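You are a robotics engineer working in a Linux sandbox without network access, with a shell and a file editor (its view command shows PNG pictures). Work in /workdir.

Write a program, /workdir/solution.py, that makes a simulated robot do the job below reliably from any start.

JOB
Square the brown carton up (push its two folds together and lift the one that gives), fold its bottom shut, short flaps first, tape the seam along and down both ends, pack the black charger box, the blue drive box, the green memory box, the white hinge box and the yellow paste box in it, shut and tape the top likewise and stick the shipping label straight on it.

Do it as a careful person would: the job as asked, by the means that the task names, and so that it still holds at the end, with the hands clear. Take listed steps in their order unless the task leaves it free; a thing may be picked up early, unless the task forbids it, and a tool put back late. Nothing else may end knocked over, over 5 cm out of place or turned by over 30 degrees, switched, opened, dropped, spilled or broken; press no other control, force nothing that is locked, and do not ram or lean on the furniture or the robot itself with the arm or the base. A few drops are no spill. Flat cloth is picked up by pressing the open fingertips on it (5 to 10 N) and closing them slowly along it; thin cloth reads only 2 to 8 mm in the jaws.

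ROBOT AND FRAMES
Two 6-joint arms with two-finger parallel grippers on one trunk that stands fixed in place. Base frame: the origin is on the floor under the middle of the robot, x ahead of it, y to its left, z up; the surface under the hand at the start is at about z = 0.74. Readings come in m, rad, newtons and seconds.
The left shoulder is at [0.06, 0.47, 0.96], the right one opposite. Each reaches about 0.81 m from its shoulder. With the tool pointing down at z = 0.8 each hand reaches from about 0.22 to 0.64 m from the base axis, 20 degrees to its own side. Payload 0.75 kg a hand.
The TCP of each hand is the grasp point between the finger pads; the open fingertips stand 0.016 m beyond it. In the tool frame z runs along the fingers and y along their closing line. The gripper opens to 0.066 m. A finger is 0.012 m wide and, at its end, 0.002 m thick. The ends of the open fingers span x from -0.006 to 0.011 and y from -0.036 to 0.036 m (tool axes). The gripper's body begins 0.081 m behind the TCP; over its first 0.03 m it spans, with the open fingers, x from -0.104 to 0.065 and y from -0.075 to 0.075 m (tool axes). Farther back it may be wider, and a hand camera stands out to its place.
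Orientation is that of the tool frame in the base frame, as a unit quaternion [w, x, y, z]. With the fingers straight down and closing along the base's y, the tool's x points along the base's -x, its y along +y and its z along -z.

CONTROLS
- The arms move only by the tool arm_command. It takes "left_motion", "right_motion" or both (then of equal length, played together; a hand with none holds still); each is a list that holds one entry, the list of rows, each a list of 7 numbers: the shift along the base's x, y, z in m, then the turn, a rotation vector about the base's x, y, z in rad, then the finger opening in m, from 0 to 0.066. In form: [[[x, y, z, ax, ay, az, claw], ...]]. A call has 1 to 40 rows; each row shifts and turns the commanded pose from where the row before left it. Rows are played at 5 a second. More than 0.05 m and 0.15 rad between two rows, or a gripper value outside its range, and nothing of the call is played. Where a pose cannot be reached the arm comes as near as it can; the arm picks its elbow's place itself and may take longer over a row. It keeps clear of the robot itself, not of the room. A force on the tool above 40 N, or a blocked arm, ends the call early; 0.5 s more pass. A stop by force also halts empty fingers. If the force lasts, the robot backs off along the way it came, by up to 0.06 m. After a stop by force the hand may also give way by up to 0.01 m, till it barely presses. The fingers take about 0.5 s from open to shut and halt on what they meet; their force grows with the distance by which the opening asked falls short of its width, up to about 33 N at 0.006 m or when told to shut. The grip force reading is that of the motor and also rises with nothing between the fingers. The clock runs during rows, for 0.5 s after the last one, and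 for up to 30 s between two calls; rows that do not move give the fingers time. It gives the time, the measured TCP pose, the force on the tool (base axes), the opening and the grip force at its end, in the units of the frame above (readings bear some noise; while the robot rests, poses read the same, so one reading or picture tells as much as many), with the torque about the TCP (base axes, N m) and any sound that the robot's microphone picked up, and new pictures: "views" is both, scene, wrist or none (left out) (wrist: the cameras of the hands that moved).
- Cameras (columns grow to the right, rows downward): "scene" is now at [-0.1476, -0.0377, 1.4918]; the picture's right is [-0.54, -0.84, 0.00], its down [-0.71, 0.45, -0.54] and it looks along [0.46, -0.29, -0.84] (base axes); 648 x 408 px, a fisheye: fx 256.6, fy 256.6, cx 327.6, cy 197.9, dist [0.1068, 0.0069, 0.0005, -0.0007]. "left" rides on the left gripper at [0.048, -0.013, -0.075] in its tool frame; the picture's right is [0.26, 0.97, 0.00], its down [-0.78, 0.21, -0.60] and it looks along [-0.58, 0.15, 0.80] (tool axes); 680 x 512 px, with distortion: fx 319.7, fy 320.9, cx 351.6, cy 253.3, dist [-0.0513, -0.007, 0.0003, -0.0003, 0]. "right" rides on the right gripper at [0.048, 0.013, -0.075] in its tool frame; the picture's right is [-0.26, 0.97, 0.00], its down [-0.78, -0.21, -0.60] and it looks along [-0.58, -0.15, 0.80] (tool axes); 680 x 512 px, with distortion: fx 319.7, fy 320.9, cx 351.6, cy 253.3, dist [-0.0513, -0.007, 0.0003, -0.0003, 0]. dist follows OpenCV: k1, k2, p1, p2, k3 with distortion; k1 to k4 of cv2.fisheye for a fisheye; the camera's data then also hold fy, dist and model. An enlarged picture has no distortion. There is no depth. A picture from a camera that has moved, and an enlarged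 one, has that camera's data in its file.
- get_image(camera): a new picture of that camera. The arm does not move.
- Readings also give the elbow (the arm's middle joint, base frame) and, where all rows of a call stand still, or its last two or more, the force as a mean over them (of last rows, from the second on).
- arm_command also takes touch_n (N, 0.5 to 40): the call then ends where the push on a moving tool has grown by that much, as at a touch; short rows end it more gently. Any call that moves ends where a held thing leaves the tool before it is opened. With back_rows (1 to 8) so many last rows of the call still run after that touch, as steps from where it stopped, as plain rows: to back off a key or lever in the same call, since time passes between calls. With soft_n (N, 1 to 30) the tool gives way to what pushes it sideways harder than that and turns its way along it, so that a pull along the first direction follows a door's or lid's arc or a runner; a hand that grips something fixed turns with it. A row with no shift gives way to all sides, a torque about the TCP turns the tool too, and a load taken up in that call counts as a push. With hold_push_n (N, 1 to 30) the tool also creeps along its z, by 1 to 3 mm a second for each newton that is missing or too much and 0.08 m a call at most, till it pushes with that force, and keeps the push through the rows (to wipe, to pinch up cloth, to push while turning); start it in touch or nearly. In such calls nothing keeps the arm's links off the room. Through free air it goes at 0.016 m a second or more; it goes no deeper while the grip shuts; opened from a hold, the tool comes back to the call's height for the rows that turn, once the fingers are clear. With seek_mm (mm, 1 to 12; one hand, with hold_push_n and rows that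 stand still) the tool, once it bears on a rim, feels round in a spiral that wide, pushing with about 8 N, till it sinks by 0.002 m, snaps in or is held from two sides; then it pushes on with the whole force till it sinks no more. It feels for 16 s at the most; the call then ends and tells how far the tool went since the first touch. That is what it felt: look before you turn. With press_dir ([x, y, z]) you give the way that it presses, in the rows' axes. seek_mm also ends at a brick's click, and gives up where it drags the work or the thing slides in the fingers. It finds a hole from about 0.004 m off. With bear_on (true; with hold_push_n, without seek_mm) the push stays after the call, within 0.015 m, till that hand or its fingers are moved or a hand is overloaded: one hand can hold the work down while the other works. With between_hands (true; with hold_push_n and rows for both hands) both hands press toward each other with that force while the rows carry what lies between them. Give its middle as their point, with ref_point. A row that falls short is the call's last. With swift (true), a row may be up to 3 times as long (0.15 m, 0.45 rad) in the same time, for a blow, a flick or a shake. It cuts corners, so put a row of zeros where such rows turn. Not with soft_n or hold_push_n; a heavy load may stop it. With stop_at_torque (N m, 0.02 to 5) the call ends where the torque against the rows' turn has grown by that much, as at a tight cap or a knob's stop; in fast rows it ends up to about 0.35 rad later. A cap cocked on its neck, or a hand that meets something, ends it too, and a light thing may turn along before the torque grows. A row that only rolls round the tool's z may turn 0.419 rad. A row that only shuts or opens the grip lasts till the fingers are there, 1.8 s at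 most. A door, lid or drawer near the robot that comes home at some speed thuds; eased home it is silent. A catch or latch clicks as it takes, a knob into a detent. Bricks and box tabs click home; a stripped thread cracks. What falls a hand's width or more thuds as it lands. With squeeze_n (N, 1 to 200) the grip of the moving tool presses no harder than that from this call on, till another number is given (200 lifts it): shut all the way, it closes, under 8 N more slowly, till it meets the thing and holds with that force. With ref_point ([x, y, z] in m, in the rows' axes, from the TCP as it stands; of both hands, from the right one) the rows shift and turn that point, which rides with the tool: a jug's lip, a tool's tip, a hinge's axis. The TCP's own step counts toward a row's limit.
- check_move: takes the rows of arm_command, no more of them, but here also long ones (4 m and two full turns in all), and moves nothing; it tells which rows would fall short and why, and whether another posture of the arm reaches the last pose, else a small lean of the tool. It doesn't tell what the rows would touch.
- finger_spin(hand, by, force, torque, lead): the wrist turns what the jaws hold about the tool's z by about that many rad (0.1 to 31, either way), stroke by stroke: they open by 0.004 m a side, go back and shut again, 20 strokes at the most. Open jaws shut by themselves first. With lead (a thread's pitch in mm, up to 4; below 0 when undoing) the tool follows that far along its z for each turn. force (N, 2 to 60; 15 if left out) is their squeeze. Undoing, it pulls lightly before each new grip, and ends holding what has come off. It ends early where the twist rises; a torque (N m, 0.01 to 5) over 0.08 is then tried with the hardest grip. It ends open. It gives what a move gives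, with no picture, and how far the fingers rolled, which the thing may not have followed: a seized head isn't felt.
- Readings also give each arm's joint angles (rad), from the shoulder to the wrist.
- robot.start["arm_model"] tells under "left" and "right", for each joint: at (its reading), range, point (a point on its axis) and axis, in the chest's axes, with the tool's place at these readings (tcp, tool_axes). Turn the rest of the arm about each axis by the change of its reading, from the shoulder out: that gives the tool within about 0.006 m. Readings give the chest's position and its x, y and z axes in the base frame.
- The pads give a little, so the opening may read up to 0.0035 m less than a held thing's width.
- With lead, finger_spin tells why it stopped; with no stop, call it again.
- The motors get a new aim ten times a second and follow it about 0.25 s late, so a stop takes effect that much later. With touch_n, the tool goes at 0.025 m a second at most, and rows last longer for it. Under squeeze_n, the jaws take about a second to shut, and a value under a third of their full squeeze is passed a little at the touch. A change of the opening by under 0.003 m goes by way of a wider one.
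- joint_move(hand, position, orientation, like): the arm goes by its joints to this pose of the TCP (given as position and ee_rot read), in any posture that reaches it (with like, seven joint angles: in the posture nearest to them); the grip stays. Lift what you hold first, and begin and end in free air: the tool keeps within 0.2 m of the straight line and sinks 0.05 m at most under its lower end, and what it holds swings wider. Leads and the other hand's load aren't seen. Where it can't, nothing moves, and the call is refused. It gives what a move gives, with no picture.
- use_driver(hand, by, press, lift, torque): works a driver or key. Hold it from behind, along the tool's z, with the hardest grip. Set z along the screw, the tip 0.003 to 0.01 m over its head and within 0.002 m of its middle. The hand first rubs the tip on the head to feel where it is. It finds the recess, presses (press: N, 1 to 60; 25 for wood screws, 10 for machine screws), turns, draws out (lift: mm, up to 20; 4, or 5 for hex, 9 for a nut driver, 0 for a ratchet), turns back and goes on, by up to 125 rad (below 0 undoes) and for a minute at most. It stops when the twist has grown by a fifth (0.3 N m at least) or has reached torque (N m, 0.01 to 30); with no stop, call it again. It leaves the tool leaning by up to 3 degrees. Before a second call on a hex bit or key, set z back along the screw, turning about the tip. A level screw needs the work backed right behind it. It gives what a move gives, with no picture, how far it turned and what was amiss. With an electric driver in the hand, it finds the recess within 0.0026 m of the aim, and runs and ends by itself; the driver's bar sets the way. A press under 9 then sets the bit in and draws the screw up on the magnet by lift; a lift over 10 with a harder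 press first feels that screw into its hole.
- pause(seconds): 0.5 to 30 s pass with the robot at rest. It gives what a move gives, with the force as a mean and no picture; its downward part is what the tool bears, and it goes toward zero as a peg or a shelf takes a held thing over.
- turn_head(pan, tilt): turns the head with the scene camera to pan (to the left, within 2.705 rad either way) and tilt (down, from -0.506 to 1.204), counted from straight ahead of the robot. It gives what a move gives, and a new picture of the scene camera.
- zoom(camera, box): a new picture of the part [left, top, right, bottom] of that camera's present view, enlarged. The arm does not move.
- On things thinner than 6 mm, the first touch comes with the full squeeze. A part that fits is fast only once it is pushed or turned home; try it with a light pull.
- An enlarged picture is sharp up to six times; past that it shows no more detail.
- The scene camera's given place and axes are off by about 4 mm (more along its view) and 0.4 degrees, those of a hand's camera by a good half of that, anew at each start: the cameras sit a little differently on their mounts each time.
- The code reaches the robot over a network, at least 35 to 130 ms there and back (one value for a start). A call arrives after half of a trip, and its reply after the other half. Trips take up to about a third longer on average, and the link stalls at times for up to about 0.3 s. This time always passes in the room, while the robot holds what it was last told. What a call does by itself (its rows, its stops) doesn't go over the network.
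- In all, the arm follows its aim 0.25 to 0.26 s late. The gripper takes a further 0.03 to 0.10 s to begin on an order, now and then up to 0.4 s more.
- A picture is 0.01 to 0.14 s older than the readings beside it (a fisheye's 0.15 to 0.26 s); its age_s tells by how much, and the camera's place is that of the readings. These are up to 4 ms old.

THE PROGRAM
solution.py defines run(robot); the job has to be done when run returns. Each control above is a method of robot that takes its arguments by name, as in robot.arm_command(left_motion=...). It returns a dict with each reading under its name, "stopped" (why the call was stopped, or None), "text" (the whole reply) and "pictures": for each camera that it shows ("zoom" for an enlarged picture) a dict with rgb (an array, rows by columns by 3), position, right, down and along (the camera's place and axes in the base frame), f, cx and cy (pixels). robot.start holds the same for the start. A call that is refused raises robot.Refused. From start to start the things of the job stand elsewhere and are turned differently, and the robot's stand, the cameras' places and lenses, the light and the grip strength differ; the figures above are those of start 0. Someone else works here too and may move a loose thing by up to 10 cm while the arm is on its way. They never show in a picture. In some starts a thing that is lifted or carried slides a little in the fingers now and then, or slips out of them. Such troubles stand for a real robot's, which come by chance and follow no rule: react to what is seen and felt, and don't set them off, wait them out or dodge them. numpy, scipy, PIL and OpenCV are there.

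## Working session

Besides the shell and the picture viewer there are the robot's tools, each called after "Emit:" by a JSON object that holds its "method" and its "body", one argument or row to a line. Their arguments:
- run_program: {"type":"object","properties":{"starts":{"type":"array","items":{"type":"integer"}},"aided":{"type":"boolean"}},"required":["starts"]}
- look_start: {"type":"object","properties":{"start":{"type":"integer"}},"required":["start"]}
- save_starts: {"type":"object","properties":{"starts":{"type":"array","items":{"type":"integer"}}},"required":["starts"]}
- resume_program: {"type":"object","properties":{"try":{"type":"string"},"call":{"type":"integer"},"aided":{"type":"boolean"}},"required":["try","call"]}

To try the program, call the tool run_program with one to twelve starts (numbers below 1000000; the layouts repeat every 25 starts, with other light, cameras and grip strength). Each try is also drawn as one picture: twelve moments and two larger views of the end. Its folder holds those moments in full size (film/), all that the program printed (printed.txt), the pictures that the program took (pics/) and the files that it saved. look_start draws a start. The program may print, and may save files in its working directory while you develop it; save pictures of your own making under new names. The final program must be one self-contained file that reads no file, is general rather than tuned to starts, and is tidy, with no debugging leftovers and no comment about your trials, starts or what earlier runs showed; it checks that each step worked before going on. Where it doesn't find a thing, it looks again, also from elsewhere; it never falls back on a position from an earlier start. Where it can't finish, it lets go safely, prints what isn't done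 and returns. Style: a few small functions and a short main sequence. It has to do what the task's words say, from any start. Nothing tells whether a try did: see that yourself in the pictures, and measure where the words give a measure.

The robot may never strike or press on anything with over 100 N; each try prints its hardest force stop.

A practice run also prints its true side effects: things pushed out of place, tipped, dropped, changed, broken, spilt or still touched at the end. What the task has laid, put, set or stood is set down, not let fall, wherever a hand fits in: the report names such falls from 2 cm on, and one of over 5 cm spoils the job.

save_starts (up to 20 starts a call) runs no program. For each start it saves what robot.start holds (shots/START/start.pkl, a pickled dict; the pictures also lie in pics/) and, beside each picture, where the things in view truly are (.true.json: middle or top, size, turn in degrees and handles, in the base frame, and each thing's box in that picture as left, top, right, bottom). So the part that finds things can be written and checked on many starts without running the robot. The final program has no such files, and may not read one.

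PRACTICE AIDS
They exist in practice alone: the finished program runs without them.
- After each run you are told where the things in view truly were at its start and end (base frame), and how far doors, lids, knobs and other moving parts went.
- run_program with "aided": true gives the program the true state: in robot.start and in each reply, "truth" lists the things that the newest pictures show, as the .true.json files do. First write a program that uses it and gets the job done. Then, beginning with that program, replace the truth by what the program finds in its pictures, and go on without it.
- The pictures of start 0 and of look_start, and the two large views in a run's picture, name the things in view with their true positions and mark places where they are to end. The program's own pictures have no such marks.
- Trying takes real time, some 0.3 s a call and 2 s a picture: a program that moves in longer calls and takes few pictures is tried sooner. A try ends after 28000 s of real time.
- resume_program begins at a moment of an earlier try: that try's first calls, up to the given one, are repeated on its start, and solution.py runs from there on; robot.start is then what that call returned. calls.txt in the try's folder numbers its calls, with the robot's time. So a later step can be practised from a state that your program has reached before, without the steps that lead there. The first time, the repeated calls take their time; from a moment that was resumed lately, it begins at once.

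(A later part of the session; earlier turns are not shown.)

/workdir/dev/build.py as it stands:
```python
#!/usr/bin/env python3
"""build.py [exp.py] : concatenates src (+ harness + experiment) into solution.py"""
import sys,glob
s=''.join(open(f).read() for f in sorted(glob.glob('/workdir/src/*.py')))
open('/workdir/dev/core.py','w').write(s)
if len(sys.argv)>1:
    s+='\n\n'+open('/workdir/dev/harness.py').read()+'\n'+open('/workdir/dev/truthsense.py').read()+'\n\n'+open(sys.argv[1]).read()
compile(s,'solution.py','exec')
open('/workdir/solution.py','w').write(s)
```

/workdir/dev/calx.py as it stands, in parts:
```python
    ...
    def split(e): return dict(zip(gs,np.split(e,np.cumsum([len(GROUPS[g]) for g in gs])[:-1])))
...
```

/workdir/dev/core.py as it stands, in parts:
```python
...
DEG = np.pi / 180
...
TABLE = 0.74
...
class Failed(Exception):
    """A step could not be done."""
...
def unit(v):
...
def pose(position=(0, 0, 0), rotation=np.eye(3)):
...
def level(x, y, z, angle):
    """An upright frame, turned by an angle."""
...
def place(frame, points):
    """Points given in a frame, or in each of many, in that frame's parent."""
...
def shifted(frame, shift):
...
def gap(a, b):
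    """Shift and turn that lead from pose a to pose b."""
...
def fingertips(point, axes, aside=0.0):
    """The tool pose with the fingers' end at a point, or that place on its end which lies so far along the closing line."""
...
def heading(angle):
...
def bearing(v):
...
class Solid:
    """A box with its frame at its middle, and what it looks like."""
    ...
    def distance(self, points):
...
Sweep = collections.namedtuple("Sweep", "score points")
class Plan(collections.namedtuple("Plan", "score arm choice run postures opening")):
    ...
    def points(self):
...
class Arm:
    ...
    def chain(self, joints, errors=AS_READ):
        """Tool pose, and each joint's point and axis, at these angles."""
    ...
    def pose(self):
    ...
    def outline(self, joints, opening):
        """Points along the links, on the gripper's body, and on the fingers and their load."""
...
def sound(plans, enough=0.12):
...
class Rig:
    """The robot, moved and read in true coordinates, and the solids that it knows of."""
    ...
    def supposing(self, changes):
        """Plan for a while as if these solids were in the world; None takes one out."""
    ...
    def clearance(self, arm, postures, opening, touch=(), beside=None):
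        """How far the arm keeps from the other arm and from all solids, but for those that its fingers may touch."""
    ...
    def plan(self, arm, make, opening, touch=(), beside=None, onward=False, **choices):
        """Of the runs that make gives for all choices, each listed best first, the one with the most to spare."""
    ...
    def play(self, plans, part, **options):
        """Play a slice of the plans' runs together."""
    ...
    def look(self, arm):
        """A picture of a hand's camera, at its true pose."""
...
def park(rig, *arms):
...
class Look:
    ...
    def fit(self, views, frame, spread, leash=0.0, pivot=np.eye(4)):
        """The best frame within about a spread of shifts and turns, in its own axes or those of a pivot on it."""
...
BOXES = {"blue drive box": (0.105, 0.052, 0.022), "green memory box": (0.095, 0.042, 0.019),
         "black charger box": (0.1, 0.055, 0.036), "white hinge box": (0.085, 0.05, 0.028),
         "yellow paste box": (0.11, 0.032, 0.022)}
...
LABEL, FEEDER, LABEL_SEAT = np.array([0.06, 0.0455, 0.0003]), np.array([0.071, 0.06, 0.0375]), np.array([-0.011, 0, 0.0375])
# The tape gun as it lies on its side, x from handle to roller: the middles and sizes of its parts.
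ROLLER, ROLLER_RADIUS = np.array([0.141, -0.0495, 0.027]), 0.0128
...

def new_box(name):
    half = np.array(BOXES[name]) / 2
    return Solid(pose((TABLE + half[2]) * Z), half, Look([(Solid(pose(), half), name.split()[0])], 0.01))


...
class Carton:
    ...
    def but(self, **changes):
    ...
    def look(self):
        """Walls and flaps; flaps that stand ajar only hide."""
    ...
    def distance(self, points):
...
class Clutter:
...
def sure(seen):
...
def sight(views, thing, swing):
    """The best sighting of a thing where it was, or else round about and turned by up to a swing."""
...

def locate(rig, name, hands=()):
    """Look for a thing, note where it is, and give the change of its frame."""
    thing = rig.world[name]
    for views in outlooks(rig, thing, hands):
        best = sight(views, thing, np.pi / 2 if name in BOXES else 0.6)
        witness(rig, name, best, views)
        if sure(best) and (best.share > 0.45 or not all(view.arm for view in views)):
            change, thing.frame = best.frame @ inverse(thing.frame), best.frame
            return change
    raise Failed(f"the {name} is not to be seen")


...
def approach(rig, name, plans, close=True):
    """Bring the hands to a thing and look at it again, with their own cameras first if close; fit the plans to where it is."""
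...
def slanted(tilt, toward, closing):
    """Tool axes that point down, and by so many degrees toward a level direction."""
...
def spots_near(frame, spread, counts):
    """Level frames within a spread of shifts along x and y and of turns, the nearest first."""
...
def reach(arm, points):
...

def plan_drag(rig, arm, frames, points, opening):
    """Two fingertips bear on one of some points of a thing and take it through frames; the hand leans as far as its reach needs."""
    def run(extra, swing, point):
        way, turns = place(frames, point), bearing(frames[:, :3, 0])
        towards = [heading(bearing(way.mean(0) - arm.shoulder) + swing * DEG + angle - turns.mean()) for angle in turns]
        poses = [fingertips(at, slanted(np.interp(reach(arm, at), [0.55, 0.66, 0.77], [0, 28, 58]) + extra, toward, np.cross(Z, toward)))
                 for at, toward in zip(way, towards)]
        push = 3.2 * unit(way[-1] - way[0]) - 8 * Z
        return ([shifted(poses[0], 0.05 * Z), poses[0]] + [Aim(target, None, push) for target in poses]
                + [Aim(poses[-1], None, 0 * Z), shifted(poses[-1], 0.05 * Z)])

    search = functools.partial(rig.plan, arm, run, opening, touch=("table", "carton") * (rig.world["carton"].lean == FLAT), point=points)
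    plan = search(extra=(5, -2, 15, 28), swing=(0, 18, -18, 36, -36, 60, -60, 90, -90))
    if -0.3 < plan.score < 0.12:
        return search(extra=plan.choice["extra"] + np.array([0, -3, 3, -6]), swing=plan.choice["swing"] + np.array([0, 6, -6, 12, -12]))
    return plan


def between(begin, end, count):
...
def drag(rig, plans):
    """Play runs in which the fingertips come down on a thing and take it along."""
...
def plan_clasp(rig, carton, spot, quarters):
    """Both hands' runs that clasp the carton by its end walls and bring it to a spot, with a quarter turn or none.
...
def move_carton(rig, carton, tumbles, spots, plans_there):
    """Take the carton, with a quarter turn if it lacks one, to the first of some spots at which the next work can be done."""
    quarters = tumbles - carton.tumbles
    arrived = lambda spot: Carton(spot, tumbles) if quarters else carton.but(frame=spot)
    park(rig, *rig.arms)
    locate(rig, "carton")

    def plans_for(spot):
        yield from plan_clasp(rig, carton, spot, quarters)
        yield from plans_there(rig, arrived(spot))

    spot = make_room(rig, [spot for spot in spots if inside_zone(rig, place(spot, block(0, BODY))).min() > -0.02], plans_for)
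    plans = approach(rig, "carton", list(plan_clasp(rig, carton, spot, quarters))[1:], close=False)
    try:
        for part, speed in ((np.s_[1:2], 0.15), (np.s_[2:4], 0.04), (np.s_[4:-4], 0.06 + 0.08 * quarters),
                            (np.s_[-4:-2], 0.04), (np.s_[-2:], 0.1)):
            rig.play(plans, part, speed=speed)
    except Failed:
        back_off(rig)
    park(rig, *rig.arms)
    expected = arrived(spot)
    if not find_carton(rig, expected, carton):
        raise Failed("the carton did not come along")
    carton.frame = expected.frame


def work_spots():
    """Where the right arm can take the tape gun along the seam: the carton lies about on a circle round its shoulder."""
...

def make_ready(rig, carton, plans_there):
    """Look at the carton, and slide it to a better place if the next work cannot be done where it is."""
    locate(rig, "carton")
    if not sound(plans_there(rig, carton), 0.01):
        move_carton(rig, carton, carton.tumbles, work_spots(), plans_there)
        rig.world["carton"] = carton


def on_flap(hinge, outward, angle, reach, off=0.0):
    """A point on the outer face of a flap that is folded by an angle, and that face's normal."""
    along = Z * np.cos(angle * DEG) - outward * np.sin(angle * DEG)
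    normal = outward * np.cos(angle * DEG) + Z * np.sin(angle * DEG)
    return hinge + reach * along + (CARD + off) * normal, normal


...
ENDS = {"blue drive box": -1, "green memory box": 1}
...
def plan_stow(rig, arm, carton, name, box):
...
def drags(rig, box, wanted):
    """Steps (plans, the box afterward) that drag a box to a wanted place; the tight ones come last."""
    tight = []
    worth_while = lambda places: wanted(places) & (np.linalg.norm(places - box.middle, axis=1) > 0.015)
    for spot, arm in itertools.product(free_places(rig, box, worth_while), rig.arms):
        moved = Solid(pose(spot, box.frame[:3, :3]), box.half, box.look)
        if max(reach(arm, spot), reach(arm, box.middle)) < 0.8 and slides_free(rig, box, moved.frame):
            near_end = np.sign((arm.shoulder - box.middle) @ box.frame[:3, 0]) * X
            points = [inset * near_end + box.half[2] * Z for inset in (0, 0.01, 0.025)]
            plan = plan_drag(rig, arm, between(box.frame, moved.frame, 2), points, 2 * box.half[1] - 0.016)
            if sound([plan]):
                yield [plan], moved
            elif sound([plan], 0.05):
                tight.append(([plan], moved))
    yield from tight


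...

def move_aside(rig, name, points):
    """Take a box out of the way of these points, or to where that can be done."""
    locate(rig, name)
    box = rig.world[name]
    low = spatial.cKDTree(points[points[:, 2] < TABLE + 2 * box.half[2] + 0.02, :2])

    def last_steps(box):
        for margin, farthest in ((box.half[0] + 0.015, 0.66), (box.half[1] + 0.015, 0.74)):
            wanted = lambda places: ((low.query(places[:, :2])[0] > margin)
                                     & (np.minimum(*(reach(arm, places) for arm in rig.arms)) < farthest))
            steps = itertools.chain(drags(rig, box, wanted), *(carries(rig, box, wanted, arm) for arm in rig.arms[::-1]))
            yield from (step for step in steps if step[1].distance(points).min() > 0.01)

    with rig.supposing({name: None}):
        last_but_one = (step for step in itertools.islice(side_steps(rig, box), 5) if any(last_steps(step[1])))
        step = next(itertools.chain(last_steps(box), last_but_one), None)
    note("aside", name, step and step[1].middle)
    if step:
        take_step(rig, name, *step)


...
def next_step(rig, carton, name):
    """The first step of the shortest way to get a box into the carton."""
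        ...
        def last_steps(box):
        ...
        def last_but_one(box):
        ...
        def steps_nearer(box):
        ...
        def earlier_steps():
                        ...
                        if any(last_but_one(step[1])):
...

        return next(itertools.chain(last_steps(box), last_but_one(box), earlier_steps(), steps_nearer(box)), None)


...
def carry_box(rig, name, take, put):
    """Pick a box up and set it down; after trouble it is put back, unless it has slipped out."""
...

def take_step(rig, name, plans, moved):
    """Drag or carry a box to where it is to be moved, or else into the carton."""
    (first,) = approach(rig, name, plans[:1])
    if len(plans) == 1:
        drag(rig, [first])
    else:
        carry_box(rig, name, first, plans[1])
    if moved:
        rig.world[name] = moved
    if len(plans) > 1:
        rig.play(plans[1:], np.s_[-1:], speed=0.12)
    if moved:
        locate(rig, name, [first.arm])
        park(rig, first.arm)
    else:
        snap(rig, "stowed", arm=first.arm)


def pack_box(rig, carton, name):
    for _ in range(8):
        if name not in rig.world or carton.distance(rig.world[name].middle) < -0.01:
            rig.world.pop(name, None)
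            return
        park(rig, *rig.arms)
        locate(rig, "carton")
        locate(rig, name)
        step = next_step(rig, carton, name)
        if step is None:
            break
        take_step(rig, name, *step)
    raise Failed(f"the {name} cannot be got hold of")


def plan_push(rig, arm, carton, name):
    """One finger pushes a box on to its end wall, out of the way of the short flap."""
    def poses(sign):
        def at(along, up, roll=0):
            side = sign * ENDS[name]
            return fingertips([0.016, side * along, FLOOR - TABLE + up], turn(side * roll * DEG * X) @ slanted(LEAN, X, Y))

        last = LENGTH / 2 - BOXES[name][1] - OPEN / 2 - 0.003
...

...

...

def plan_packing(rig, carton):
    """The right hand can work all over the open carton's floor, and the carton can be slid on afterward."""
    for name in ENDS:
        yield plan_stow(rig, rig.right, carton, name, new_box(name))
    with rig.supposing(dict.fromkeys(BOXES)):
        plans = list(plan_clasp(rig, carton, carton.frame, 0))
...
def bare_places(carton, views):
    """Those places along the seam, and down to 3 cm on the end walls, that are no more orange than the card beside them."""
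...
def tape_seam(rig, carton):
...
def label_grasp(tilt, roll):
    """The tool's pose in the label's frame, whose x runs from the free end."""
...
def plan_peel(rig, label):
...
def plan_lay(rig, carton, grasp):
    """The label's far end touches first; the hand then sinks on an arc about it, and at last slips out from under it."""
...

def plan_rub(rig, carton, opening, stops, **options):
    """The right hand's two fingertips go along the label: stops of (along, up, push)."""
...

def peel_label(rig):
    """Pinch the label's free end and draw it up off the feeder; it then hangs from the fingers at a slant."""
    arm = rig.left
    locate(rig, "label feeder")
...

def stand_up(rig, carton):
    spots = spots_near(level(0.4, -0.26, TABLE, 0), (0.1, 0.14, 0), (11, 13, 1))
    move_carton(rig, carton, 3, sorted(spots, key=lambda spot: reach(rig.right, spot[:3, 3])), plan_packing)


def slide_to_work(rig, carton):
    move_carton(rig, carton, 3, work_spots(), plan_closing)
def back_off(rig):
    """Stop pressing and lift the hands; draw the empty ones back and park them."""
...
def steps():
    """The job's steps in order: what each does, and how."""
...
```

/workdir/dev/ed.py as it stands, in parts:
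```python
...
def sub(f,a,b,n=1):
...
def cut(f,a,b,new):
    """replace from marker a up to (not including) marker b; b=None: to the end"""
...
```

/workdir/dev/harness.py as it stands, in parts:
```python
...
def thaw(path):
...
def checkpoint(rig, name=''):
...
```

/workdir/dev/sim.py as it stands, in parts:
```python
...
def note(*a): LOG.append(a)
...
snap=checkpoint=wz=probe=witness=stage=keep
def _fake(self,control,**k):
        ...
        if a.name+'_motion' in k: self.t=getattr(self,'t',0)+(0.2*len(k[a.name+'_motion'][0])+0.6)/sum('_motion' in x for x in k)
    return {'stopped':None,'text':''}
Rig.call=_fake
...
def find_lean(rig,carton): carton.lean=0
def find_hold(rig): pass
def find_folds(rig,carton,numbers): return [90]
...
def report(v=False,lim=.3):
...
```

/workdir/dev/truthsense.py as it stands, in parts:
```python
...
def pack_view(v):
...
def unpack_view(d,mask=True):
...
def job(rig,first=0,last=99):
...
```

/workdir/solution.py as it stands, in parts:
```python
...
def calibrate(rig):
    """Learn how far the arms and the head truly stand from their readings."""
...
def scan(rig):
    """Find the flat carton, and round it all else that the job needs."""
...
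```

```bash
cd /workdir; python3 - <<'E'
import sys; sys.path.insert(0,'dev')
from ed import *
sub('40','''def new_box(name):
    half = np.array(BOXES[name]) / 2
''','''def new_box(name, on_its_side=False):
    half = np.array(BOXES[name])[[0, 2, 1] if on_its_side else [0, 1, 2]] / 2
''')
E
python3 dev/build.py; cat > tmp/k5.py <<'E'
import sys; sys.path.insert(0,'/workdir/dev')
from data import *
out=[]
for f in sorted(glob.glob('/workdir/runs/071_start*/*_see*.pkl')):
    if not any(k in f for k in('green','yellow','blue')): continue
    d=thaw(f)
    if d['true'] is None or len(d['views'])>2: continue
    name=d['name']; views=[unpack_view(v) for v in d['views']]; side=d['true'][2,3]>TABLE+BOXES[name][2]/2+.003
    up=d['s']; alt=new_box(name,True); fr=up.frame.copy(); fr[2,3]=alt.frame[2,3]; alt.frame=fr
    t=time.time(); s=alt.look.fit(views,fr,[.008,.012,0,0,0,.15])
    if side and s.share<.45: s=sight(views,alt,np.pi/2)
    out.append((side,s.score/max(up.score,.01),up.share,s.share,up.score,s.score,name[:5],''.join(v.arm[0] if v.arm else 'h' for v in views),f[18:35],np.round(gap(d['true'],s.frame)[:2]*1000)))
for side in(False,True):
    o=sorted([x for x in out if x[0]==side],key=lambda x:-x[1]); print(side,len(o))
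    for x in o[:8 if not side else 20]: print(' %.2f share %.2f %.2f score %.2f %.2f'%x[1:6],*x[6:])
E
cd tmp; time python3 k5.py
```

```text
False 236
 1.02 share 0.53 0.58 score 0.27 0.28 blue  l start32/239_see38 [-10.  -2.]
 0.94 share 0.53 0.54 score 0.26 0.24 blue  l start45/223_see32 [-13.  -5.]
 0.90 share 0.65 0.60 score 0.29 0.26 yello h start33/614_see16 [-5.  2.]
 0.89 share 0.63 0.63 score 0.35 0.31 green r start33/524_see14 [-7.  5.]
 0.87 share 0.71 0.62 score 0.39 0.34 yello h start37/384_see79 [-5.  3.]
 0.87 share 0.55 0.54 score 0.27 0.23 green l start36/107_see15 [-1. -6.]
 0.86 share 0.52 0.51 score 0.24 0.21 blue  l start39/240_see33 [-1. -0.]
 0.85 share 0.68 0.62 score 0.45 0.39 yello h start30/386_see78 [-13.   6.]
True 20
 14.73 share 0.00 0.45 score 0.00 0.15 green lh start36/419_see68 [-13. -13.]
 8.83 share 0.08 0.38 score -0.08 0.09 green hl start36/466_see85 [13. 12.]
 8.83 share 0.08 0.37 score -0.08 0.09 green hl start36/486_see93 [ 2. -1.]
 8.76 share 0.07 0.39 score -0.09 0.09 green hl start36/446_see77 [15. 27.]
 2.14 share 0.43 0.73 score 0.22 0.47 yello r start44/394_see75 [0. 1.]
 1.83 share 0.37 0.62 score 0.14 0.26 yello r start44/420_see85 [-0.  1.]
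 1.81 share 0.38 0.62 score 0.14 0.26 yello r start44/431_see89 [-1.  2.]
 1.79 share 0.53 0.79 score 0.48 0.85 yello rh start44/395_see76 [0. 1.]
 1.74 share 0.52 0.75 score 0.37 0.65 yello rh start44/432_see90 [-0.  2.]
 1.68 share 0.45 0.68 score 0.21 0.35 yello r start44/400_see79 [-1.  0.]
 1.45 share 0.55 0.70 score 0.27 0.39 yello h start44/398_see78 [1. 1.]
 1.42 share 0.56 0.75 score 0.46 0.66 yello rh start44/421_see86 [0. 1.]
 1.41 share 0.55 0.70 score 0.29 0.40 yello h start44/408_see81 [1. 1.]
 1.35 share 0.58 0.71 score 0.31 0.42 yello h start44/418_see84 [1. 1.]
 1.30 share 0.58 0.71 score 0.32 0.41 yello h start44/429_see88 [1. 1.]
 1.26 share 0.46 0.63 score 0.21 0.27 yello r start44/410_see82 [-1.  1.]
 0.00 share 0.00 0.00 score 0.00 0.00 green l start36/418_see67 [-318.  -94.]
 0.00 share 0.00 0.00 score -0.04 0.00 green h start36/443_see76 [-230.  123.]
 0.00 share 0.00 0.00 score -0.04 0.00 green h start36/463_see84 [-230.  123.]
 0.00 share 0.00 0.00 score -0.04 0.00 green h start36/483_see92 [-230.  123.]
real	0m26.173s
user	0m25.790s
sys	0m0.500s
```

```bash
cd /workdir; python3 - <<'E'
import sys; sys.path.insert(0,'dev')
from ed import *
sub('50','''def locate(rig, name, hands=()):''','''def sight_box(views, name, box):
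    """The best sighting of a box; its shape is changed if it has tipped on to its side or back."""
    best, tipped = sight(views, box, np.pi / 2), new_box(name, on_its_side=box.half[2] < box.half[1])
    tipped.frame = shifted(best.frame if sure(best) else box.frame, (tipped.half[2] - box.half[2]) * Z)
    other = tipped.look.fit(views, tipped.frame, [0.008, 0.012, 0, 0, 0, 0.15]) if sure(best) else sight(views, tipped, np.pi / 2)
    if other.share > 0.42 and other.score > max(0.1, 1.17 * best.score):
        box.half, box.look, best = tipped.half, tipped.look, other
        note("tipped", name, box.half)
    return best


def locate(rig, name, hands=()):''')
sub('50','best = sight(views, thing, np.pi / 2 if name in BOXES else 0.6)','best = sight_box(views, name, thing) if name in BOXES else sight(views, thing, 0.6)')
cut('60','def plan_drag(','        push = 3.2','''def plan_drag(rig, arm, frames, points, opening, trail=0.0):
    """Two fingertips bear on one of some points of a thing and take it through frames; the hand leans as far as its reach needs.

    They trail the point by so much at most, so that the thing does not tip forward."""
    def run(extra, swing, point):
        way, turns = place(frames, point), bearing(frames[:, :3, 0])
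        towards = [heading(bearing(way.mean(0) - arm.shoulder) + swing * DEG + angle - turns.mean()) for angle in turns]
        poses = [fingertips(at + (0.003 - trail * unit(way[-1] - way[0]) @ toward) * toward,
                            slanted(np.interp(reach(arm, at), [0.55, 0.66, 0.77], [0, 28, 58]) + extra, toward, np.cross(Z, toward)))
                 for at, toward in zip(way, towards)]
''')
sub('65','points, 2 * box.half[1] - 0.016)','points, min(0.024, 2 * box.half[1] - 0.016), 0.35 * box.half[1])')
sub('65','for inset in (0, 0.01, 0.025)]','for inset in (0, 0.012, 0.027, -0.015)]')
sub('65','''def move_aside(''','''def topples(rig, name, box):
    """Drags across a box that lies on its side, which lay it flat again."""
    for plans, moved in drags(rig, box, lambda places: np.abs((places - box.middle) @ box.frame[:3, 1]) > 0.04):
        flat = new_box(name)
        flat.frame = shifted(moved.frame, (flat.half[2] - box.half[2]) * Z)
        yield plans, flat


def move_aside(''')
sub('65','''        return next(itertools.chain(last_steps(box), last_but_one(box), earlier_steps(), steps_nearer(box)), None)
''','''        if box.half[2] > box.half[1]:
            return next(topples(rig, name, box), None)
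        return next(itertools.chain(last_steps(box), last_but_one(box), earlier_steps(), steps_nearer(box)), None)


def step_in_a_squeeze(rig, carton, name):
    """A step that passes close by the feeder, or else a drag for which the carton is first slid out of the way."""
    box, feeder = rig.world[name], rig.world["label feeder"]
    with rig.supposing({"label feeder": Solid(feeder.frame, feeder.half - 0.006)}):
        step = next_step(rig, carton, name)
    if step:
        return step
    with rig.supposing({name: None, "carton": carton.but(flaps=-0.09)}):
        step = next(drags(rig, box, lambda places: np.minimum(*(reach(arm, places) for arm in rig.arms)) < 0.66), None)
    if not step:
        raise Failed(f"the {name} cannot be got hold of")
    (plan,), moved = step

    def room_left(rig, there):
        yield Sweep(min(there.distance(plan.points).min() - 0.04, there.distance(moved.corners).min() - 0.01) / 0.025, plan.points[:0])

    move_carton(rig, carton, 3, spots_near(carton.frame, (0.1, 0.26, 0), (9, 21, 1)), room_left)
    return step
''')
cut('65','def take_step(','def plan_push(','''def take_step(rig, name, plans, moved):
    """Drag or carry a box to where it is to be moved, or else into the carton."""
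    box, (first,) = rig.world[name], approach(rig, name, plans[:1])
    if len(plans) == 1:
        drag(rig, [first])
    else:
        carry_box(rig, name, first, plans[1])
        rig.play(plans[1:], np.s_[-1:], speed=0.12)
    if not moved:
        snap(rig, "stowed", arm=first.arm)
        return
    rig.world[name] = moved
    try:
        locate(rig, name, [first.arm])
    except Failed:
        rig.world[name] = box
        raise
    park(rig, first.arm)


def packing_spots(rig):
    """Square to the table, and the nearer to the right shoulder the better."""
    return sorted(spots_near(level(0.4, -0.26, TABLE, 0), (0.1, 0.14, 0), (11, 13, 1)), key=lambda spot: reach(rig.right, spot[:3, 3]))


def plan_stowing(rig, carton):
    """The right hand can work all over the open carton's floor."""
    return (plan_stow(rig, rig.right, carton, name, new_box(name)) for name in ENDS)


def pack_box(rig, carton, name):
    for _ in range(9):
        if name not in rig.world or carton.distance(rig.world[name].middle) < -0.01:
            rig.world.pop(name, None)
            return
        park(rig, *rig.arms)
        make_ready(rig, carton, plan_stowing, packing_spots(rig))
        locate(rig, name)
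        take_step(rig, name, *next_step(rig, carton, name) or step_in_a_squeeze(rig, carton, name))
    raise Failed(f"the {name} does not come within reach")


''')
cut('65','def plan_packing(','    with rig.supposing(dict.fromkeys(BOXES)):','''def plan_packing(rig, carton):
    """The carton can be packed, and be slid on afterward."""
    yield from plan_stowing(rig, carton)
''')
cut('90','def stand_up(','def slide_to_work','''def stand_up(rig, carton):
    move_carton(rig, carton, 3, packing_spots(rig), plan_packing)


''')
cut('60','def make_ready(','def on_flap','''def make_ready(rig, carton, plans_there, spots=None):
    """Look at the carton, and slide it to a better spot if the next work cannot be done where it is."""
    locate(rig, "carton")
    if not sound(plans_there(rig, carton), 0.01):
        move_carton(rig, carton, carton.tumbles, spots or work_spots(), plans_there)


''')
sub('60','''    carton.frame = expected.frame
''','''    carton.frame, rig.world["carton"] = expected.frame, expected if quarters else carton
''')
sub('75','''def plan_rub(''','''def plan_labelling(rig, carton):
    label = rig.world["label feeder"].frame @ pose(LABEL_SEAT)
    with rig.supposing({"carton": carton}):
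        peel = plan_peel(rig, label)
    return peel, plan_lay(rig, carton, label_grasp(**peel.choice))


def plan_rub(''')
sub('75','''            return
        peel_label(rig)
''','''            return
        make_ready(rig, carton, plan_labelling)
        peel_label(rig)
''')
sub('dev/sim.py','def find_hold(rig): pass','def find_hold(rig,play): pass\ndef bare_places(c,v): return []\nRig.look=lambda s,a:None\ndef pack_view(v): pass')
sub('dev/sim.py',"    return {'stopped':None,'text':''}","    self.heard='rip'\n    return {'stopped':None,'text':''}")
E
python3 dev/build.py; cat tmp/t9.py; cd tmp; cat > k6.py <<'E'
from k3 import *
sim.WHY=False
for a in sys.argv[1:]:
    s,call,k0,k1=map(int,a.split('_')); rig=at('071',s,call); t=time.time()
    for n,x in rig.world.items():
        if n=='tape gun' and getattr(x,'home',0) is None: del x.home
    ts=sim.take_step
    def tk(rig,name,plans,moved): print('  ',name[:5],len(plans),plans[0].arm.name[0],'%.2f'%min(p.score for p in plans),moved and moved.middle,rig.world['carton'].frame[:2,3]); ts(rig,name,plans,moved)
    sim.take_step=tk
    try:
        for k in range(k0,k1): steps()[k][1](rig,rig.world['carton'])
        print(a,'ok',rig.world['carton'].frame[:2,3],end=' ')
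    except Failed as e: print(a,'FAIL',k,e,end=' ')
    sim.take_step=ts; print('%.0fs'%(time.time()-t),[x for x in report(lim=-9)][:6],flush=True)
E
(timeout 500 python3 k6.py 47_338_12_13 33_9999_18_20 > o1.txt 2>&1 & timeout 500 python3 k6.py 46_397_9_10 37_9999_17_17 30_119_4_5 > o2.txt 2>&1; wait); cat o1.txt o2.txt
```

```text
import sys; sys.path.insert(0,'/workdir/dev')
import sim
from sim import *
sim.WHY=False
def grip(self,arm,opening,**k):
    self.move({arm:[Aim(opening=opening)]}); arm.width=opening+.006 if opening else .02
Rig.grip=grip
def rooms():
    r=' '.join('%.2f'%a[1] if a[0]=='room' else a[1][:3]+('!' if a[2] is None else '') if a[0]=='aside' else a[1] if a[0]=='route' else 'T(%s)'%a[1] if a[0]=='TROUBLE' else 'ROW'+a[3] for a in LOG if a[0] in('room','aside','TROUBLE','route','ROW')); LOG.clear(); return r
_ts=take_step
def ts(rig,name,plans,moved):
    LOG.append(('route',('d' if len(plans)==1 else 'c' if moved else 's')+plans[0].arm.name[0].upper())); _ts(rig,name,plans,moved)
sim.take_step=ts
for i in map(int,sys.argv[1:]):
    rig=layout(i); t=time.time(); out=[]
    try:
        for k,(what,step) in enumerate(steps()):
            pickle.dump(freeze(rig.world),open(f'/workdir/tmp/dry/w{i}_{k}.pkl','wb'))
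            step(rig,rig.world['carton']); r=rooms()
            if r: out+=['%d:%s'%(k,r)]
    except Failed as e: out+=['%d:'%k,rooms(),'FAIL',str(e)]
    print(i,*out,'%.0fs robot %.0fs'%(time.time()-t,rig.t),flush=True)
   white 1 l 0.09 [0.715 0.304 0.754] [ 0.342 -0.303]
   white 1 l 0.52 [0.624 0.334 0.754] [ 0.342 -0.303]
   white 2 l 0.17 [0.442 0.018 0.754] [ 0.342 -0.303]
47_338_12_13 FAIL 12 the white hinge box is not between the fingers 42s ['inside l -13.77  ', 'inside l -13.77  ', "('left', 'drag')", 'inside l -13.77  ', 'inside l -13.77  ']
33_9999_18_20 ok [ 0.4  -0.25] 7s []
46_397_9_10 FAIL 9 the green memory box cannot be got hold of 61s ['inside l -14.73  ', 'inside l -14.73  ']
37_9999_17_17 ok [ 0.407 -0.184] 0s []
30_119_4_5 ok [ 0.4  -0.22] 28s ['way left 0 -0.041', 'way left 2 -0.011', 'way left 0 0.008']
```

```bash
cd /workdir/tmp; cat > k7.py <<'E'
from k3 import *
rig=at('071',46,397); name='green memory box'; box=rig.world[name]; carton=rig.world['carton']
with rig.supposing({name: None, "carton": carton.but(flaps=-0.09)}):
    step = next(drags(rig, box, lambda places: np.minimum(*(reach(arm, places) for arm in rig.arms)) < 0.66), None)
print(step and step[1].middle,report(True)[:8])
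sim.WHY=False
rig=at('071',30,119); del rig.world['tape gun'].home
fw=Rig.find_way
def f(self,arm,goal,opening):
    for w,q in (('from',arm.plan),('to',goal)):
        c=self.clearance(arm,q[None],max(opening,arm.opening))
        if c<.012:
            o=arm.outline(q[None],max(opening,arm.opening))
            print(arm.name,w,sys._getframe(3).f_code.co_name,'%.3f'%c,{k[:5]:[round(float(s.distance(p).min()),3) for p in o] for k,s in self.world.items() if min(s.distance(p).min() for p in o)<.02})
    return fw(self,arm,goal,opening)
Rig.find_way=f
tape_seam(rig,rig.world['carton'])
E
python3 k7.py
```

```text
None ['drag r -0.13 [array([-0.027,  0.   ,  0.009]), 5, 0] q2@20%', 'drag r -0.10 [array([-0.027,  0.   ,  0.009]), np.int64(8), np.int64(0)] q2@20%', 'drag r -0.12 [array([-0.027,  0.   ,  0.009]), 5, 0] q2@18%', 'drag r -0.09 [array([-0.027,  0.   ,  0.009]), np.int64(8), np.int64(0)] q2@27%', 'drag r -0.10 [array([-0.027,  0.   ,  0.009]), 5, 0] q2@17%', 'drag r -0.07 [array([-0.027,  0.   ,  0.009]), np.int64(8), np.int64(0)] q2@18%', 'drag r -0.08 [array([-0.027,  0.   ,  0.009]), 5, 0] q2@17%', 'drag r -0.05 [array([-0.027,  0.   ,  0.009]), np.int64(8), np.int64(0)] q2@17%']Traceback (most recent call last):
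  File "/workdir/tmp/k7.py", line 7, in <module>
    rig=at('071',30,119); del rig.world['tape gun'].home
                              ^^^^^^^^^^^^^^^^^^^^^^^^^^
AttributeError: 'Gun' object has no attribute 'home'
```

```bash
cd /workdir; python3 - <<'E'
import sys; sys.path.insert(0,'dev')
from ed import *
cut('60','def plan_drag(','        push = 3.2','''def plan_drag(rig, arm, frames, points, opening):
    """Two fingertips bear on one of some points of a thing and take it through frames; the hand leans as far as its reach needs."""
    def run(extra, swing, point):
        way, turns = place(frames, point), bearing(frames[:, :3, 0])
        towards = [heading(bearing(way.mean(0) - arm.shoulder) + swing * DEG + angle - turns.mean()) for angle in turns]
        poses = [fingertips(at + 0.003 * toward, slanted(np.interp(reach(arm, at), [0.55, 0.66, 0.77], [0, 28, 58]) + extra,
                                                         toward, np.cross(Z, toward))) for at, toward in zip(way, towards)]
''')
cut('65','''            near_end = np.sign''','''            if sound([plan]):''','''            near_end = np.sign((arm.shoulder - box.middle) @ box.frame[:3, 0]) * X
            # The fingers bear behind its middle, so that it does not tip forward.
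            behind = 0.33 * box.half[1] * unit(box.middle - spot) @ box.frame[:3, 1] * Y
            points = [inset * near_end + behind + box.half[2] * Z for inset in (0, 0.015, box.half[0] - 0.015, -0.015)]
            plan = plan_drag(rig, arm, between(box.frame, moved.frame, 2), points, min(0.024, 2 * box.half[1] - 0.016))
''')
sub('65','''reach(arm, places) for arm in rig.arms)) < 0.66), None)''','''reach(arm, places) for arm in rig.arms)) < 0.7), None)''')
E
python3 dev/build.py; cd tmp; sed -i "s/; del rig.world\['tape gun'\].home//; s/< 0.66/< 0.7/; s/report(True)\[:8\]/[x[:13] for x in report(True)]/" k7.py; (python3 k7.py > o1.txt 2>&1 & python3 k6.py 46_397_9_10 47_338_12_13 > o2.txt 2>&1; wait); cat o1.txt o2.txt
```

```text
None ['drag r 0.01 [', 'drag r 0.01 [', 'drag r -0.02 ', 'drag r -0.02 ', 'drag r -0.02 ', 'drag r 0.01 [', 'drag r -0.01 ', 'drag r -0.01 ', 'drag r -0.02 ', 'drag r -0.01 ', 'drag r -0.03 ', 'drag r -0.03 ', 'drag r -0.08 ', 'drag r 0.02 [']
left from move_carton -0.042 {'carto': [0.168, 0.035, -0.042]}
left to lay_strip -0.011 {'carto': [0.185, 0.054, -0.011]}
left from put_gun_back -0.011 {'carto': [0.185, 0.054, -0.011]}
46_397_9_10 FAIL 9 the green memory box cannot be got hold of 46s ['inside l -14.73  ', 'inside l -14.73  ']
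47_338_12_13 FAIL 12 the white hinge box cannot be got hold of 25s ['inside l -13.77  ', 'inside l -13.77  ']
```

```bash
cd /workdir; python3 - <<'E'
import sys; sys.path.insert(0,'dev')
from ed import *
sub('65','''            points = [inset * near_end + behind + box.half[2] * Z for inset in (0, 0.015, box.half[0] - 0.015, -0.015)]
''','''            points = [inset * near_end + share * behind + box.half[2] * Z for inset, share in
                      ((0, 1), (0.015, 1), (box.half[0] - 0.018, 1), (0, 0), (-0.015, 0), (box.half[0] - 0.013, 0))]
''')
sub('65','elif sound([plan], 0.05):','elif sound([plan], 0.04):')
sub('65','feeder.half - 0.006','feeder.half - 0.007')
sub('60','''            rig.play(plans, part, speed=speed)
    except Failed:
        back_off(rig)
    park(rig, *rig.arms)
    expected = arrived(spot)
''','''            rig.play(plans, part, speed=speed)
        rig.world["carton"] = expected
    except Failed:
        back_off(rig)
    park(rig, *rig.arms)
''')
sub('60','''    plans = approach(rig, "carton", list(plan_clasp(rig, carton, spot, quarters))[1:], close=False)
''','''    plans, expected = approach(rig, "carton", list(plan_clasp(rig, carton, spot, quarters))[1:], close=False), arrived(spot)
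''')
E
python3 dev/build.py; cd tmp;  (python3 k6.py 47_338_12_13 > o1.txt 2>&1 & python3 k6.py 46_397_9_10  > o2.txt 2>&1; wait); cat o1.txt o2.txt; grep -n "def park" -A14 ../src/30*
```

```text
   white 1 l 0.13 [0.7   0.304 0.754] [ 0.342 -0.303]
   white 1 l 0.63 [0.669 0.319 0.754] [ 0.342 -0.303]
   white 1 l 0.94 [0.624 0.334 0.754] [ 0.342 -0.303]
   white 2 l 0.17 [0.442 0.018 0.754] [ 0.342 -0.303]
47_338_12_13 FAIL 12 the white hinge box is not between the fingers 49s ['inside l -13.77  ', 'inside l -13.77  ', 'inside l -13.77  ', 'inside l -13.77  ', 'inside l -13.77  ']
   green 1 r 0.08 [ 0.639 -0.088  0.749] [ 0.301 -0.08 ]
   green 1 r 0.53 [ 0.503 -0.073  0.749] [ 0.301 -0.08 ]
   green 2 r 0.35 None [ 0.301 -0.08 ]
46_397_9_10 FAIL 9 the green memory box is not between the fingers 91s ['inside l -14.73  ', 'inside l -14.73  ', "('right', 'drag')"]
17:def parked(arm):
18-    return Plan(1, arm, {}, [], PARKED[None], OPEN)
19-
20-
21:def park(rig, *arms):
22-    for arm in arms:
23-        if np.abs(arm.plan - PARKED).max() > 0.01:
24-            rig.travel(arm, PARKED, OPEN)
25-
26-
27-def find_tracks(views):
28-    """Marks seen in several pictures: rows of (mark, picture), their slopes, and the marks' rough places."""
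29-    sift, found = cv2.SIFT_create(nfeatures=900, contrastThreshold=0.02), []
30-    for view in views:
31-        grey = cv2.cvtColor(view.rgb, cv2.COLOR_RGB2GRAY)
32-        keys, codes = sift.detectAndCompute(grey, None)
33-        pixels = np.array([key.pt for key in keys]) - 0.25
34-        found.append((view.slopes(pixels), view.rays(pixels), np.sqrt(codes / codes.sum(1, keepdims=True))))
35-    first = np.cumsum([0] + [len(f[0]) for f in found])
```

```bash
cd /workdir; cat > dev/e.py <<'E'
def main(robot):
    rig=Rig(robot); rig.calls=0; calibrate(rig); scan(rig); rig.step=0; checkpoint(rig); job(rig)
E
cp dev/e.py dev/batch.py; python3 dev/build.py dev/e.py; python3 -m pyflakes solution.py 2>&1 | head
```

```text
python3.13: No module named pyflakes
```

Emit:
{"method": "run_program", "body": {
  "starts": [72,73,61,69,71,58,51,59,56,64,63,66],
  "aided": true
}}

```text
start 72: the program ran to its end; ended at 848 s after 398 calls; force stops 0; side effects: bp cell was pushed out of place; picture: runs/073_start72/film.png
truly, at the start (base frame, m): black charger box middle [0.332, 0.162, 0.758], turned -84.0 degrees; brown carton inside top [0.426, -0.026, 0.833], turned -98.0 degrees; blue drive box middle [0.448, 0.227, 0.751], turned 79.0 degrees; green memory box middle [0.675, -0.128, 0.749], turned -160.0 degrees; white hinge box middle [0.717, 0.21, 0.754], turned -158.0 degrees; yellow paste box middle [0.645, -0.31, 0.751], turned -57.0 degrees; shipping label middle [0.564, 0.204, 0.815], turned -92.0 degrees; brown carton back bottom flap middle [0.348, -0.196, 0.752], turned to 0.0 degrees (shut 90.0, open 0.0); brown carton front bottom flap middle [0.374, -0.018, 0.742], turned to 0.0 degrees (shut 90.0, open 0.0); brown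 carton back wall middle [0.443, -0.21, 0.752], turned to 178.0 degrees (shut 90.0, open 0.0); brown carton left bottom flap middle [0.383, 0.011, 0.749], turned to 0.0 degrees (shut 90.0, open 0.0); brown carton left wall middle [0.474, -0.003, 0.749], turned to 2.0 degrees (shut 90.0, open 0.0); brown carton back top flap middle [0.539, -0.224, 0.752], turned to 0.0 degrees (shut 90.0, open 0.0); lithium cell middle [0.396, 0.393, 0.755], turned 90.0 degrees; label feeder middle [0.587, 0.203, 0.777], turned -92.0 degrees; lithium cell middle [0.434, 0.393, 0.755], turned -90.0 degrees
truly, at the end (base frame, m): brown carton middle [0.433, -0.298, 0.792], turned -92.0 degrees; black charger box middle [0.355, -0.298, 0.762], turned 180.0 degrees; brown carton inside top [0.341, -0.296, 0.748], turned -92.0 degrees; blue drive box middle [0.316, -0.383, 0.758], turned 169.0 degrees; green memory box middle [0.359, -0.212, 0.757], turned 163.0 degrees; white hinge box middle [0.717, 0.21, 0.754], turned -158.0 degrees; yellow paste box middle [0.645, -0.31, 0.751], turned -57.0 degrees; shipping label middle [0.564, 0.204, 0.815], turned -92.0 degrees; brown carton right top flap middle [0.338, -0.42, 0.885], turned to -0.0 degrees (shut 90.0, open 0.0); brown carton left wall middle [0.344, -0.176, 0.792], turned to 88.4 degrees (shut 90.0, open 0.0); brown carton left top flap middle [0.344, -0.176, 0.885], turned to -0.0 degrees (shut 90.0, open 0.0); brown carton front top flap middle [0.433, -0.298, 0.889], turned to 0.7 degrees (shut 90.0, open 0.0); brown carton back top flap middle [0.25, -0.298, 0.889], turned to 0.6 degrees (shut 90.0, open 0.0); brown carton left bottom flap middle [0.344, -0.222, 0.745], turned to 89.8 degrees (shut 90.0, open 0.0); brown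 carton right wall middle [0.338, -0.42, 0.792], turned to 88.4 degrees (shut 90.0, open 0.0); lithium cell middle [0.395, 0.385, 0.755], turned 89.0 degrees
truly, parts that move: brown carton back bottom flap turns from 90 (shut) to 0 (open) degrees: 0 at the start, 0 to 90.4 on the way, 90.1 at the end; brown carton front bottom flap turns from 90 (shut) to 0 (open) degrees: 0 at the start, 0 to 90.3 on the way, 90 at the end; brown carton back wall turns from 90 (shut) to 0 (open) degrees: 178 at the start, 45 to 178 on the way, 91.6 at the end; brown carton left bottom flap turns from 90 (shut) to 0 (open) degrees: 0 at the start, 0 to 147.2 on the way, 89.8 at the end; brown carton left wall turns from 90 (shut) to 0 (open) degrees: 2 at the start, 2 to 89.9 on the way, 88.4 at the end; brown carton back top flap turns from 90 (shut) to 0 (open) degrees: 0 at the start, 0 to 1.5 on the way, 0.6 at the end; brown carton right bottom flap turns from 90 (shut) to 0 (open) degrees: -0 at the start, -0 to 153 on the way, 89.8 at the end; brown carton right wall turns from 90 (shut) to 0 (open) degrees: 2 at the start, 2 to 135 on the way, 88.4 at the end
ERR step 12 call 398 the white hinge box is no longer where it was ['<lambda>', 'pack_box', 'take_step', 'approach']

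start 73: the program ran to its end; ended at 1273 s after 556 calls; force stops 0; side effects: none; picture: runs/073_start73/film.png
truly, at the start (base frame, m): brown carton middle [0.364, -0.16, 0.742], turned -95.0 degrees; black charger box middle [0.238, 0.144, 0.758], turned -127.0 degrees; brown carton inside top [0.32, -0.156, 0.833], turned -95.0 degrees; blue drive box middle [0.342, 0.096, 0.751], turned 79.0 degrees; green memory box middle [0.603, 0.118, 0.749], turned 49.0 degrees; white hinge box middle [0.567, -0.11, 0.754], turned 73.0 degrees; yellow paste box middle [0.584, -0.251, 0.751], turned -76.0 degrees; shipping label middle [0.438, 0.084, 0.815], turned -86.0 degrees; brown carton back wall middle [0.348, -0.339, 0.752], turned to 178.0 degrees (shut 90.0, open 0.0); brown carton back top flap middle [0.444, -0.348, 0.752], turned to 0.0 degrees (shut 90.0, open 0.0); brown carton back bottom flap middle [0.252, -0.331, 0.752], turned to 0.0 degrees (shut 90.0, open 0.0); label feeder middle [0.461, 0.086, 0.777], turned -86.0 degrees; brown carton left wall middle [0.367, -0.13, 0.749], turned to 2.0 degrees (shut 90.0, open 0.0); brown carton front top flap middle [0.46, -0.168, 0.742], turned to 0.0 degrees (shut 90.0, open 0.0); brown carton left top flap middle [0.459, -0.138, 0.749], turned to 0.0 degrees (shut 90.0, open 0.0); brown carton front bottom flap middle [0.268, -0.152, 0.742], turned to 0.0 degrees (shut 90.0, open 0.0)
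truly, at the end (base frame, m): brown carton middle [0.495, -0.165, 0.792], turned -59.0 degrees; shipping label middle [0.386, -0.227, 0.845], turned -148.0 degrees; red tape gun middle [0.439, -0.542, 0.769], turned 4.0 degrees; brown carton right top flap middle [0.455, -0.278, 0.839], turned to 90.0 degrees (shut 90.0, open 0.0); brown carton back top flap middle [0.377, -0.237, 0.843], turned to 90.1 degrees (shut 90.0, open 0.0); lithium cell middle [0.334, 0.377, 0.755], turned -90.0 degrees; lithium cell middle [0.372, 0.377, 0.755], turned 90.0 degrees; lithium cell middle [0.296, 0.377, 0.755], turned -90.0 degrees; lithium cell middle [0.41, 0.377, 0.755], turned 90.0 degrees; grey pack shell middle [0.268, 0.59, 0.746], turned -90.0 degrees; lithium cell middle [0.448, 0.377, 0.755], turned -90.0 degrees; brown carton right wall middle [0.479, -0.317, 0.792], turned to 89.3 degrees (shut 90.0, open 0.0); brown carton back wall middle [0.338, -0.26, 0.792], turned to 90.7 degrees (shut 90.0, open 0.0); cell cradle middle [0.37, 0.335, 0.744], turned -90.0 degrees; lithium cell middle [0.334, 0.293, 0.755], turned -90.0 degrees; lithium cell middle [0.372, 0.293, 0.755], turned -90.0 degrees
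truly, parts that move: brown carton back wall turns from 90 (shut) to 0 (open) degrees: 178 at the start, 45 to 178 on the way, 90.7 at the end; brown carton back top flap turns from 90 (shut) to 0 (open) degrees: 0 at the start, 0 to 90.3 on the way, 90.1 at the end; brown carton back bottom flap turns from 90 (shut) to 0 (open) degrees: 0 at the start, -0.1 to 90.4 on the way, 90 at the end; brown carton left wall turns from 90 (shut) to 0 (open) degrees: 2 at the start, 2 to 90.3 on the way, 89.3 at the end; brown carton front top flap turns from 90 (shut) to 0 (open) degrees: 0 at the start, -2.7 to 90.3 on the way, 90.2 at the end; brown carton left top flap turns from 90 (shut) to 0 (open) degrees: 0 at the start, 0 to 142.5 on the way, 90 at the end; brown carton front bottom flap turns from 90 (shut) to 0 (open) degrees: 0 at the start, 0 to 90.4 on the way, 90 at the end; brown carton left bottom flap turns from 90 (shut) to 0 (open) degrees: 0 at the start, 0 to 149.8 on the way, 89.7 at the end
END

start 61: the program ran to its end; ended at 1241 s after 594 calls; force stops 0; side effects: none; picture: runs/073_start61/film.png
truly, at the start (base frame, m): brown carton middle [0.405, -0.079, 0.742], turned -93.0 degrees; black charger box middle [0.361, 0.214, 0.758], turned 95.0 degrees; brown carton inside top [0.361, -0.076, 0.833], turned -93.0 degrees; blue drive box middle [0.367, 0.11, 0.751], turned 171.0 degrees; green memory box middle [0.606, 0.038, 0.749], turned -41.0 degrees; white hinge box middle [0.629, -0.074, 0.754], turned -50.0 degrees; yellow paste box middle [0.617, -0.236, 0.751], turned 131.0 degrees; shipping label middle [0.516, 0.199, 0.815], turned -96.0 degrees; brown carton back wall middle [0.395, -0.258, 0.752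], turned to 178.0 degrees (shut 90.0, open 0.0); brown carton left wall middle [0.407, -0.049, 0.749], turned to 2.0 degrees (shut 90.0, open 0.0); brown carton front bottom flap middle [0.309, -0.073, 0.742], turned to 0.0 degrees (shut 90.0, open 0.0); brown carton back bottom flap middle [0.299, -0.253, 0.752], turned to 0.0 degrees (shut 90.0, open 0.0); brown carton left bottom flap middle [0.315, -0.044, 0.749], turned to 0.0 degrees (shut 90.0, open 0.0); brown carton front top flap middle [0.501, -0.084, 0.742], turned to 0.0 degrees (shut 90.0, open 0.0); brown carton back top flap middle [0.491, -0.264, 0.752], turned to 0.0 degrees (shut 90.0, open 0.0); brown carton left top flap middle [0.499, -0.054, 0.749], turned to 0.0 degrees (shut 90.0, open 0.0)
truly, at the end (base frame, m): brown carton middle [0.489, -0.166, 0.792], turned -59.0 degrees; shipping label middle [0.375, -0.228, 0.845], turned -149.0 degrees; red tape gun middle [0.425, -0.468, 0.769], turned 21.0 degrees; lithium cell middle [0.345, 0.427, 0.755], turned -90.0 degrees; brown carton right top flap middle [0.449, -0.28, 0.839], turned to 90.0 degrees (shut 90.0, open 0.0); lithium cell middle [0.383, 0.427, 0.755], turned -90.0 degrees; lithium cell middle [0.421, 0.427, 0.755], turned 90.0 degrees; brown carton back top flap middle [0.371, -0.239, 0.843], turned to 90.0 degrees (shut 90.0, open 0.0); lithium cell middle [0.459, 0.427, 0.755], turned 90.0 degrees; brown carton right wall middle [0.472, -0.319, 0.792], turned to 89.3 degrees (shut 90.0, open 0.0); lithium cell middle [0.345, 0.343, 0.755], turned 90.0 degrees; lithium cell middle [0.383, 0.343, 0.755], turned -90.0 degrees; cell cradle middle [0.42, 0.385, 0.744], turned -90.0 degrees; grey pack shell middle [0.318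, 0.64, 0.746], turned -90.0 degrees; lithium cell middle [0.497, 0.427, 0.755], turned -90.0 degrees; lithium cell middle [0.421, 0.343, 0.755], turned -90.0 degrees
truly, parts that move: brown carton back wall turns from 90 (shut) to 0 (open) degrees: 178 at the start, 45 to 178 on the way, 90.7 at the end; brown carton left wall turns from 90 (shut) to 0 (open) degrees: 2 at the start, 2 to 135 on the way, 89.3 at the end; brown carton front bottom flap turns from 90 (shut) to 0 (open) degrees: 0 at the start, 0 to 90.3 on the way, 90 at the end; brown carton back bottom flap turns from 90 (shut) to 0 (open) degrees: 0 at the start, -0.1 to 90.3 on the way, 90 at the end; brown carton left bottom flap turns from 90 (shut) to 0 (open) degrees: 0 at the start, 0 to 149.1 on the way, 89.7 at the end; brown carton front top flap turns from 90 (shut) to 0 (open) degrees: 0 at the start, -1.1 to 90.3 on the way, 90.2 at the end; brown carton back top flap turns from 90 (shut) to 0 (open) degrees: 0 at the start, -0.5 to 90.3 on the way, 90 at the end; brown carton left top flap turns from 90 (shut) to 0 (open) degrees: 0 at the start, 0 to 142.5 on the way, 90 at the end
END

start 69: the program ran to its end; ended at 1362 s after 615 calls; force stops 0; side effects: none; picture: runs/073_start69/film.png
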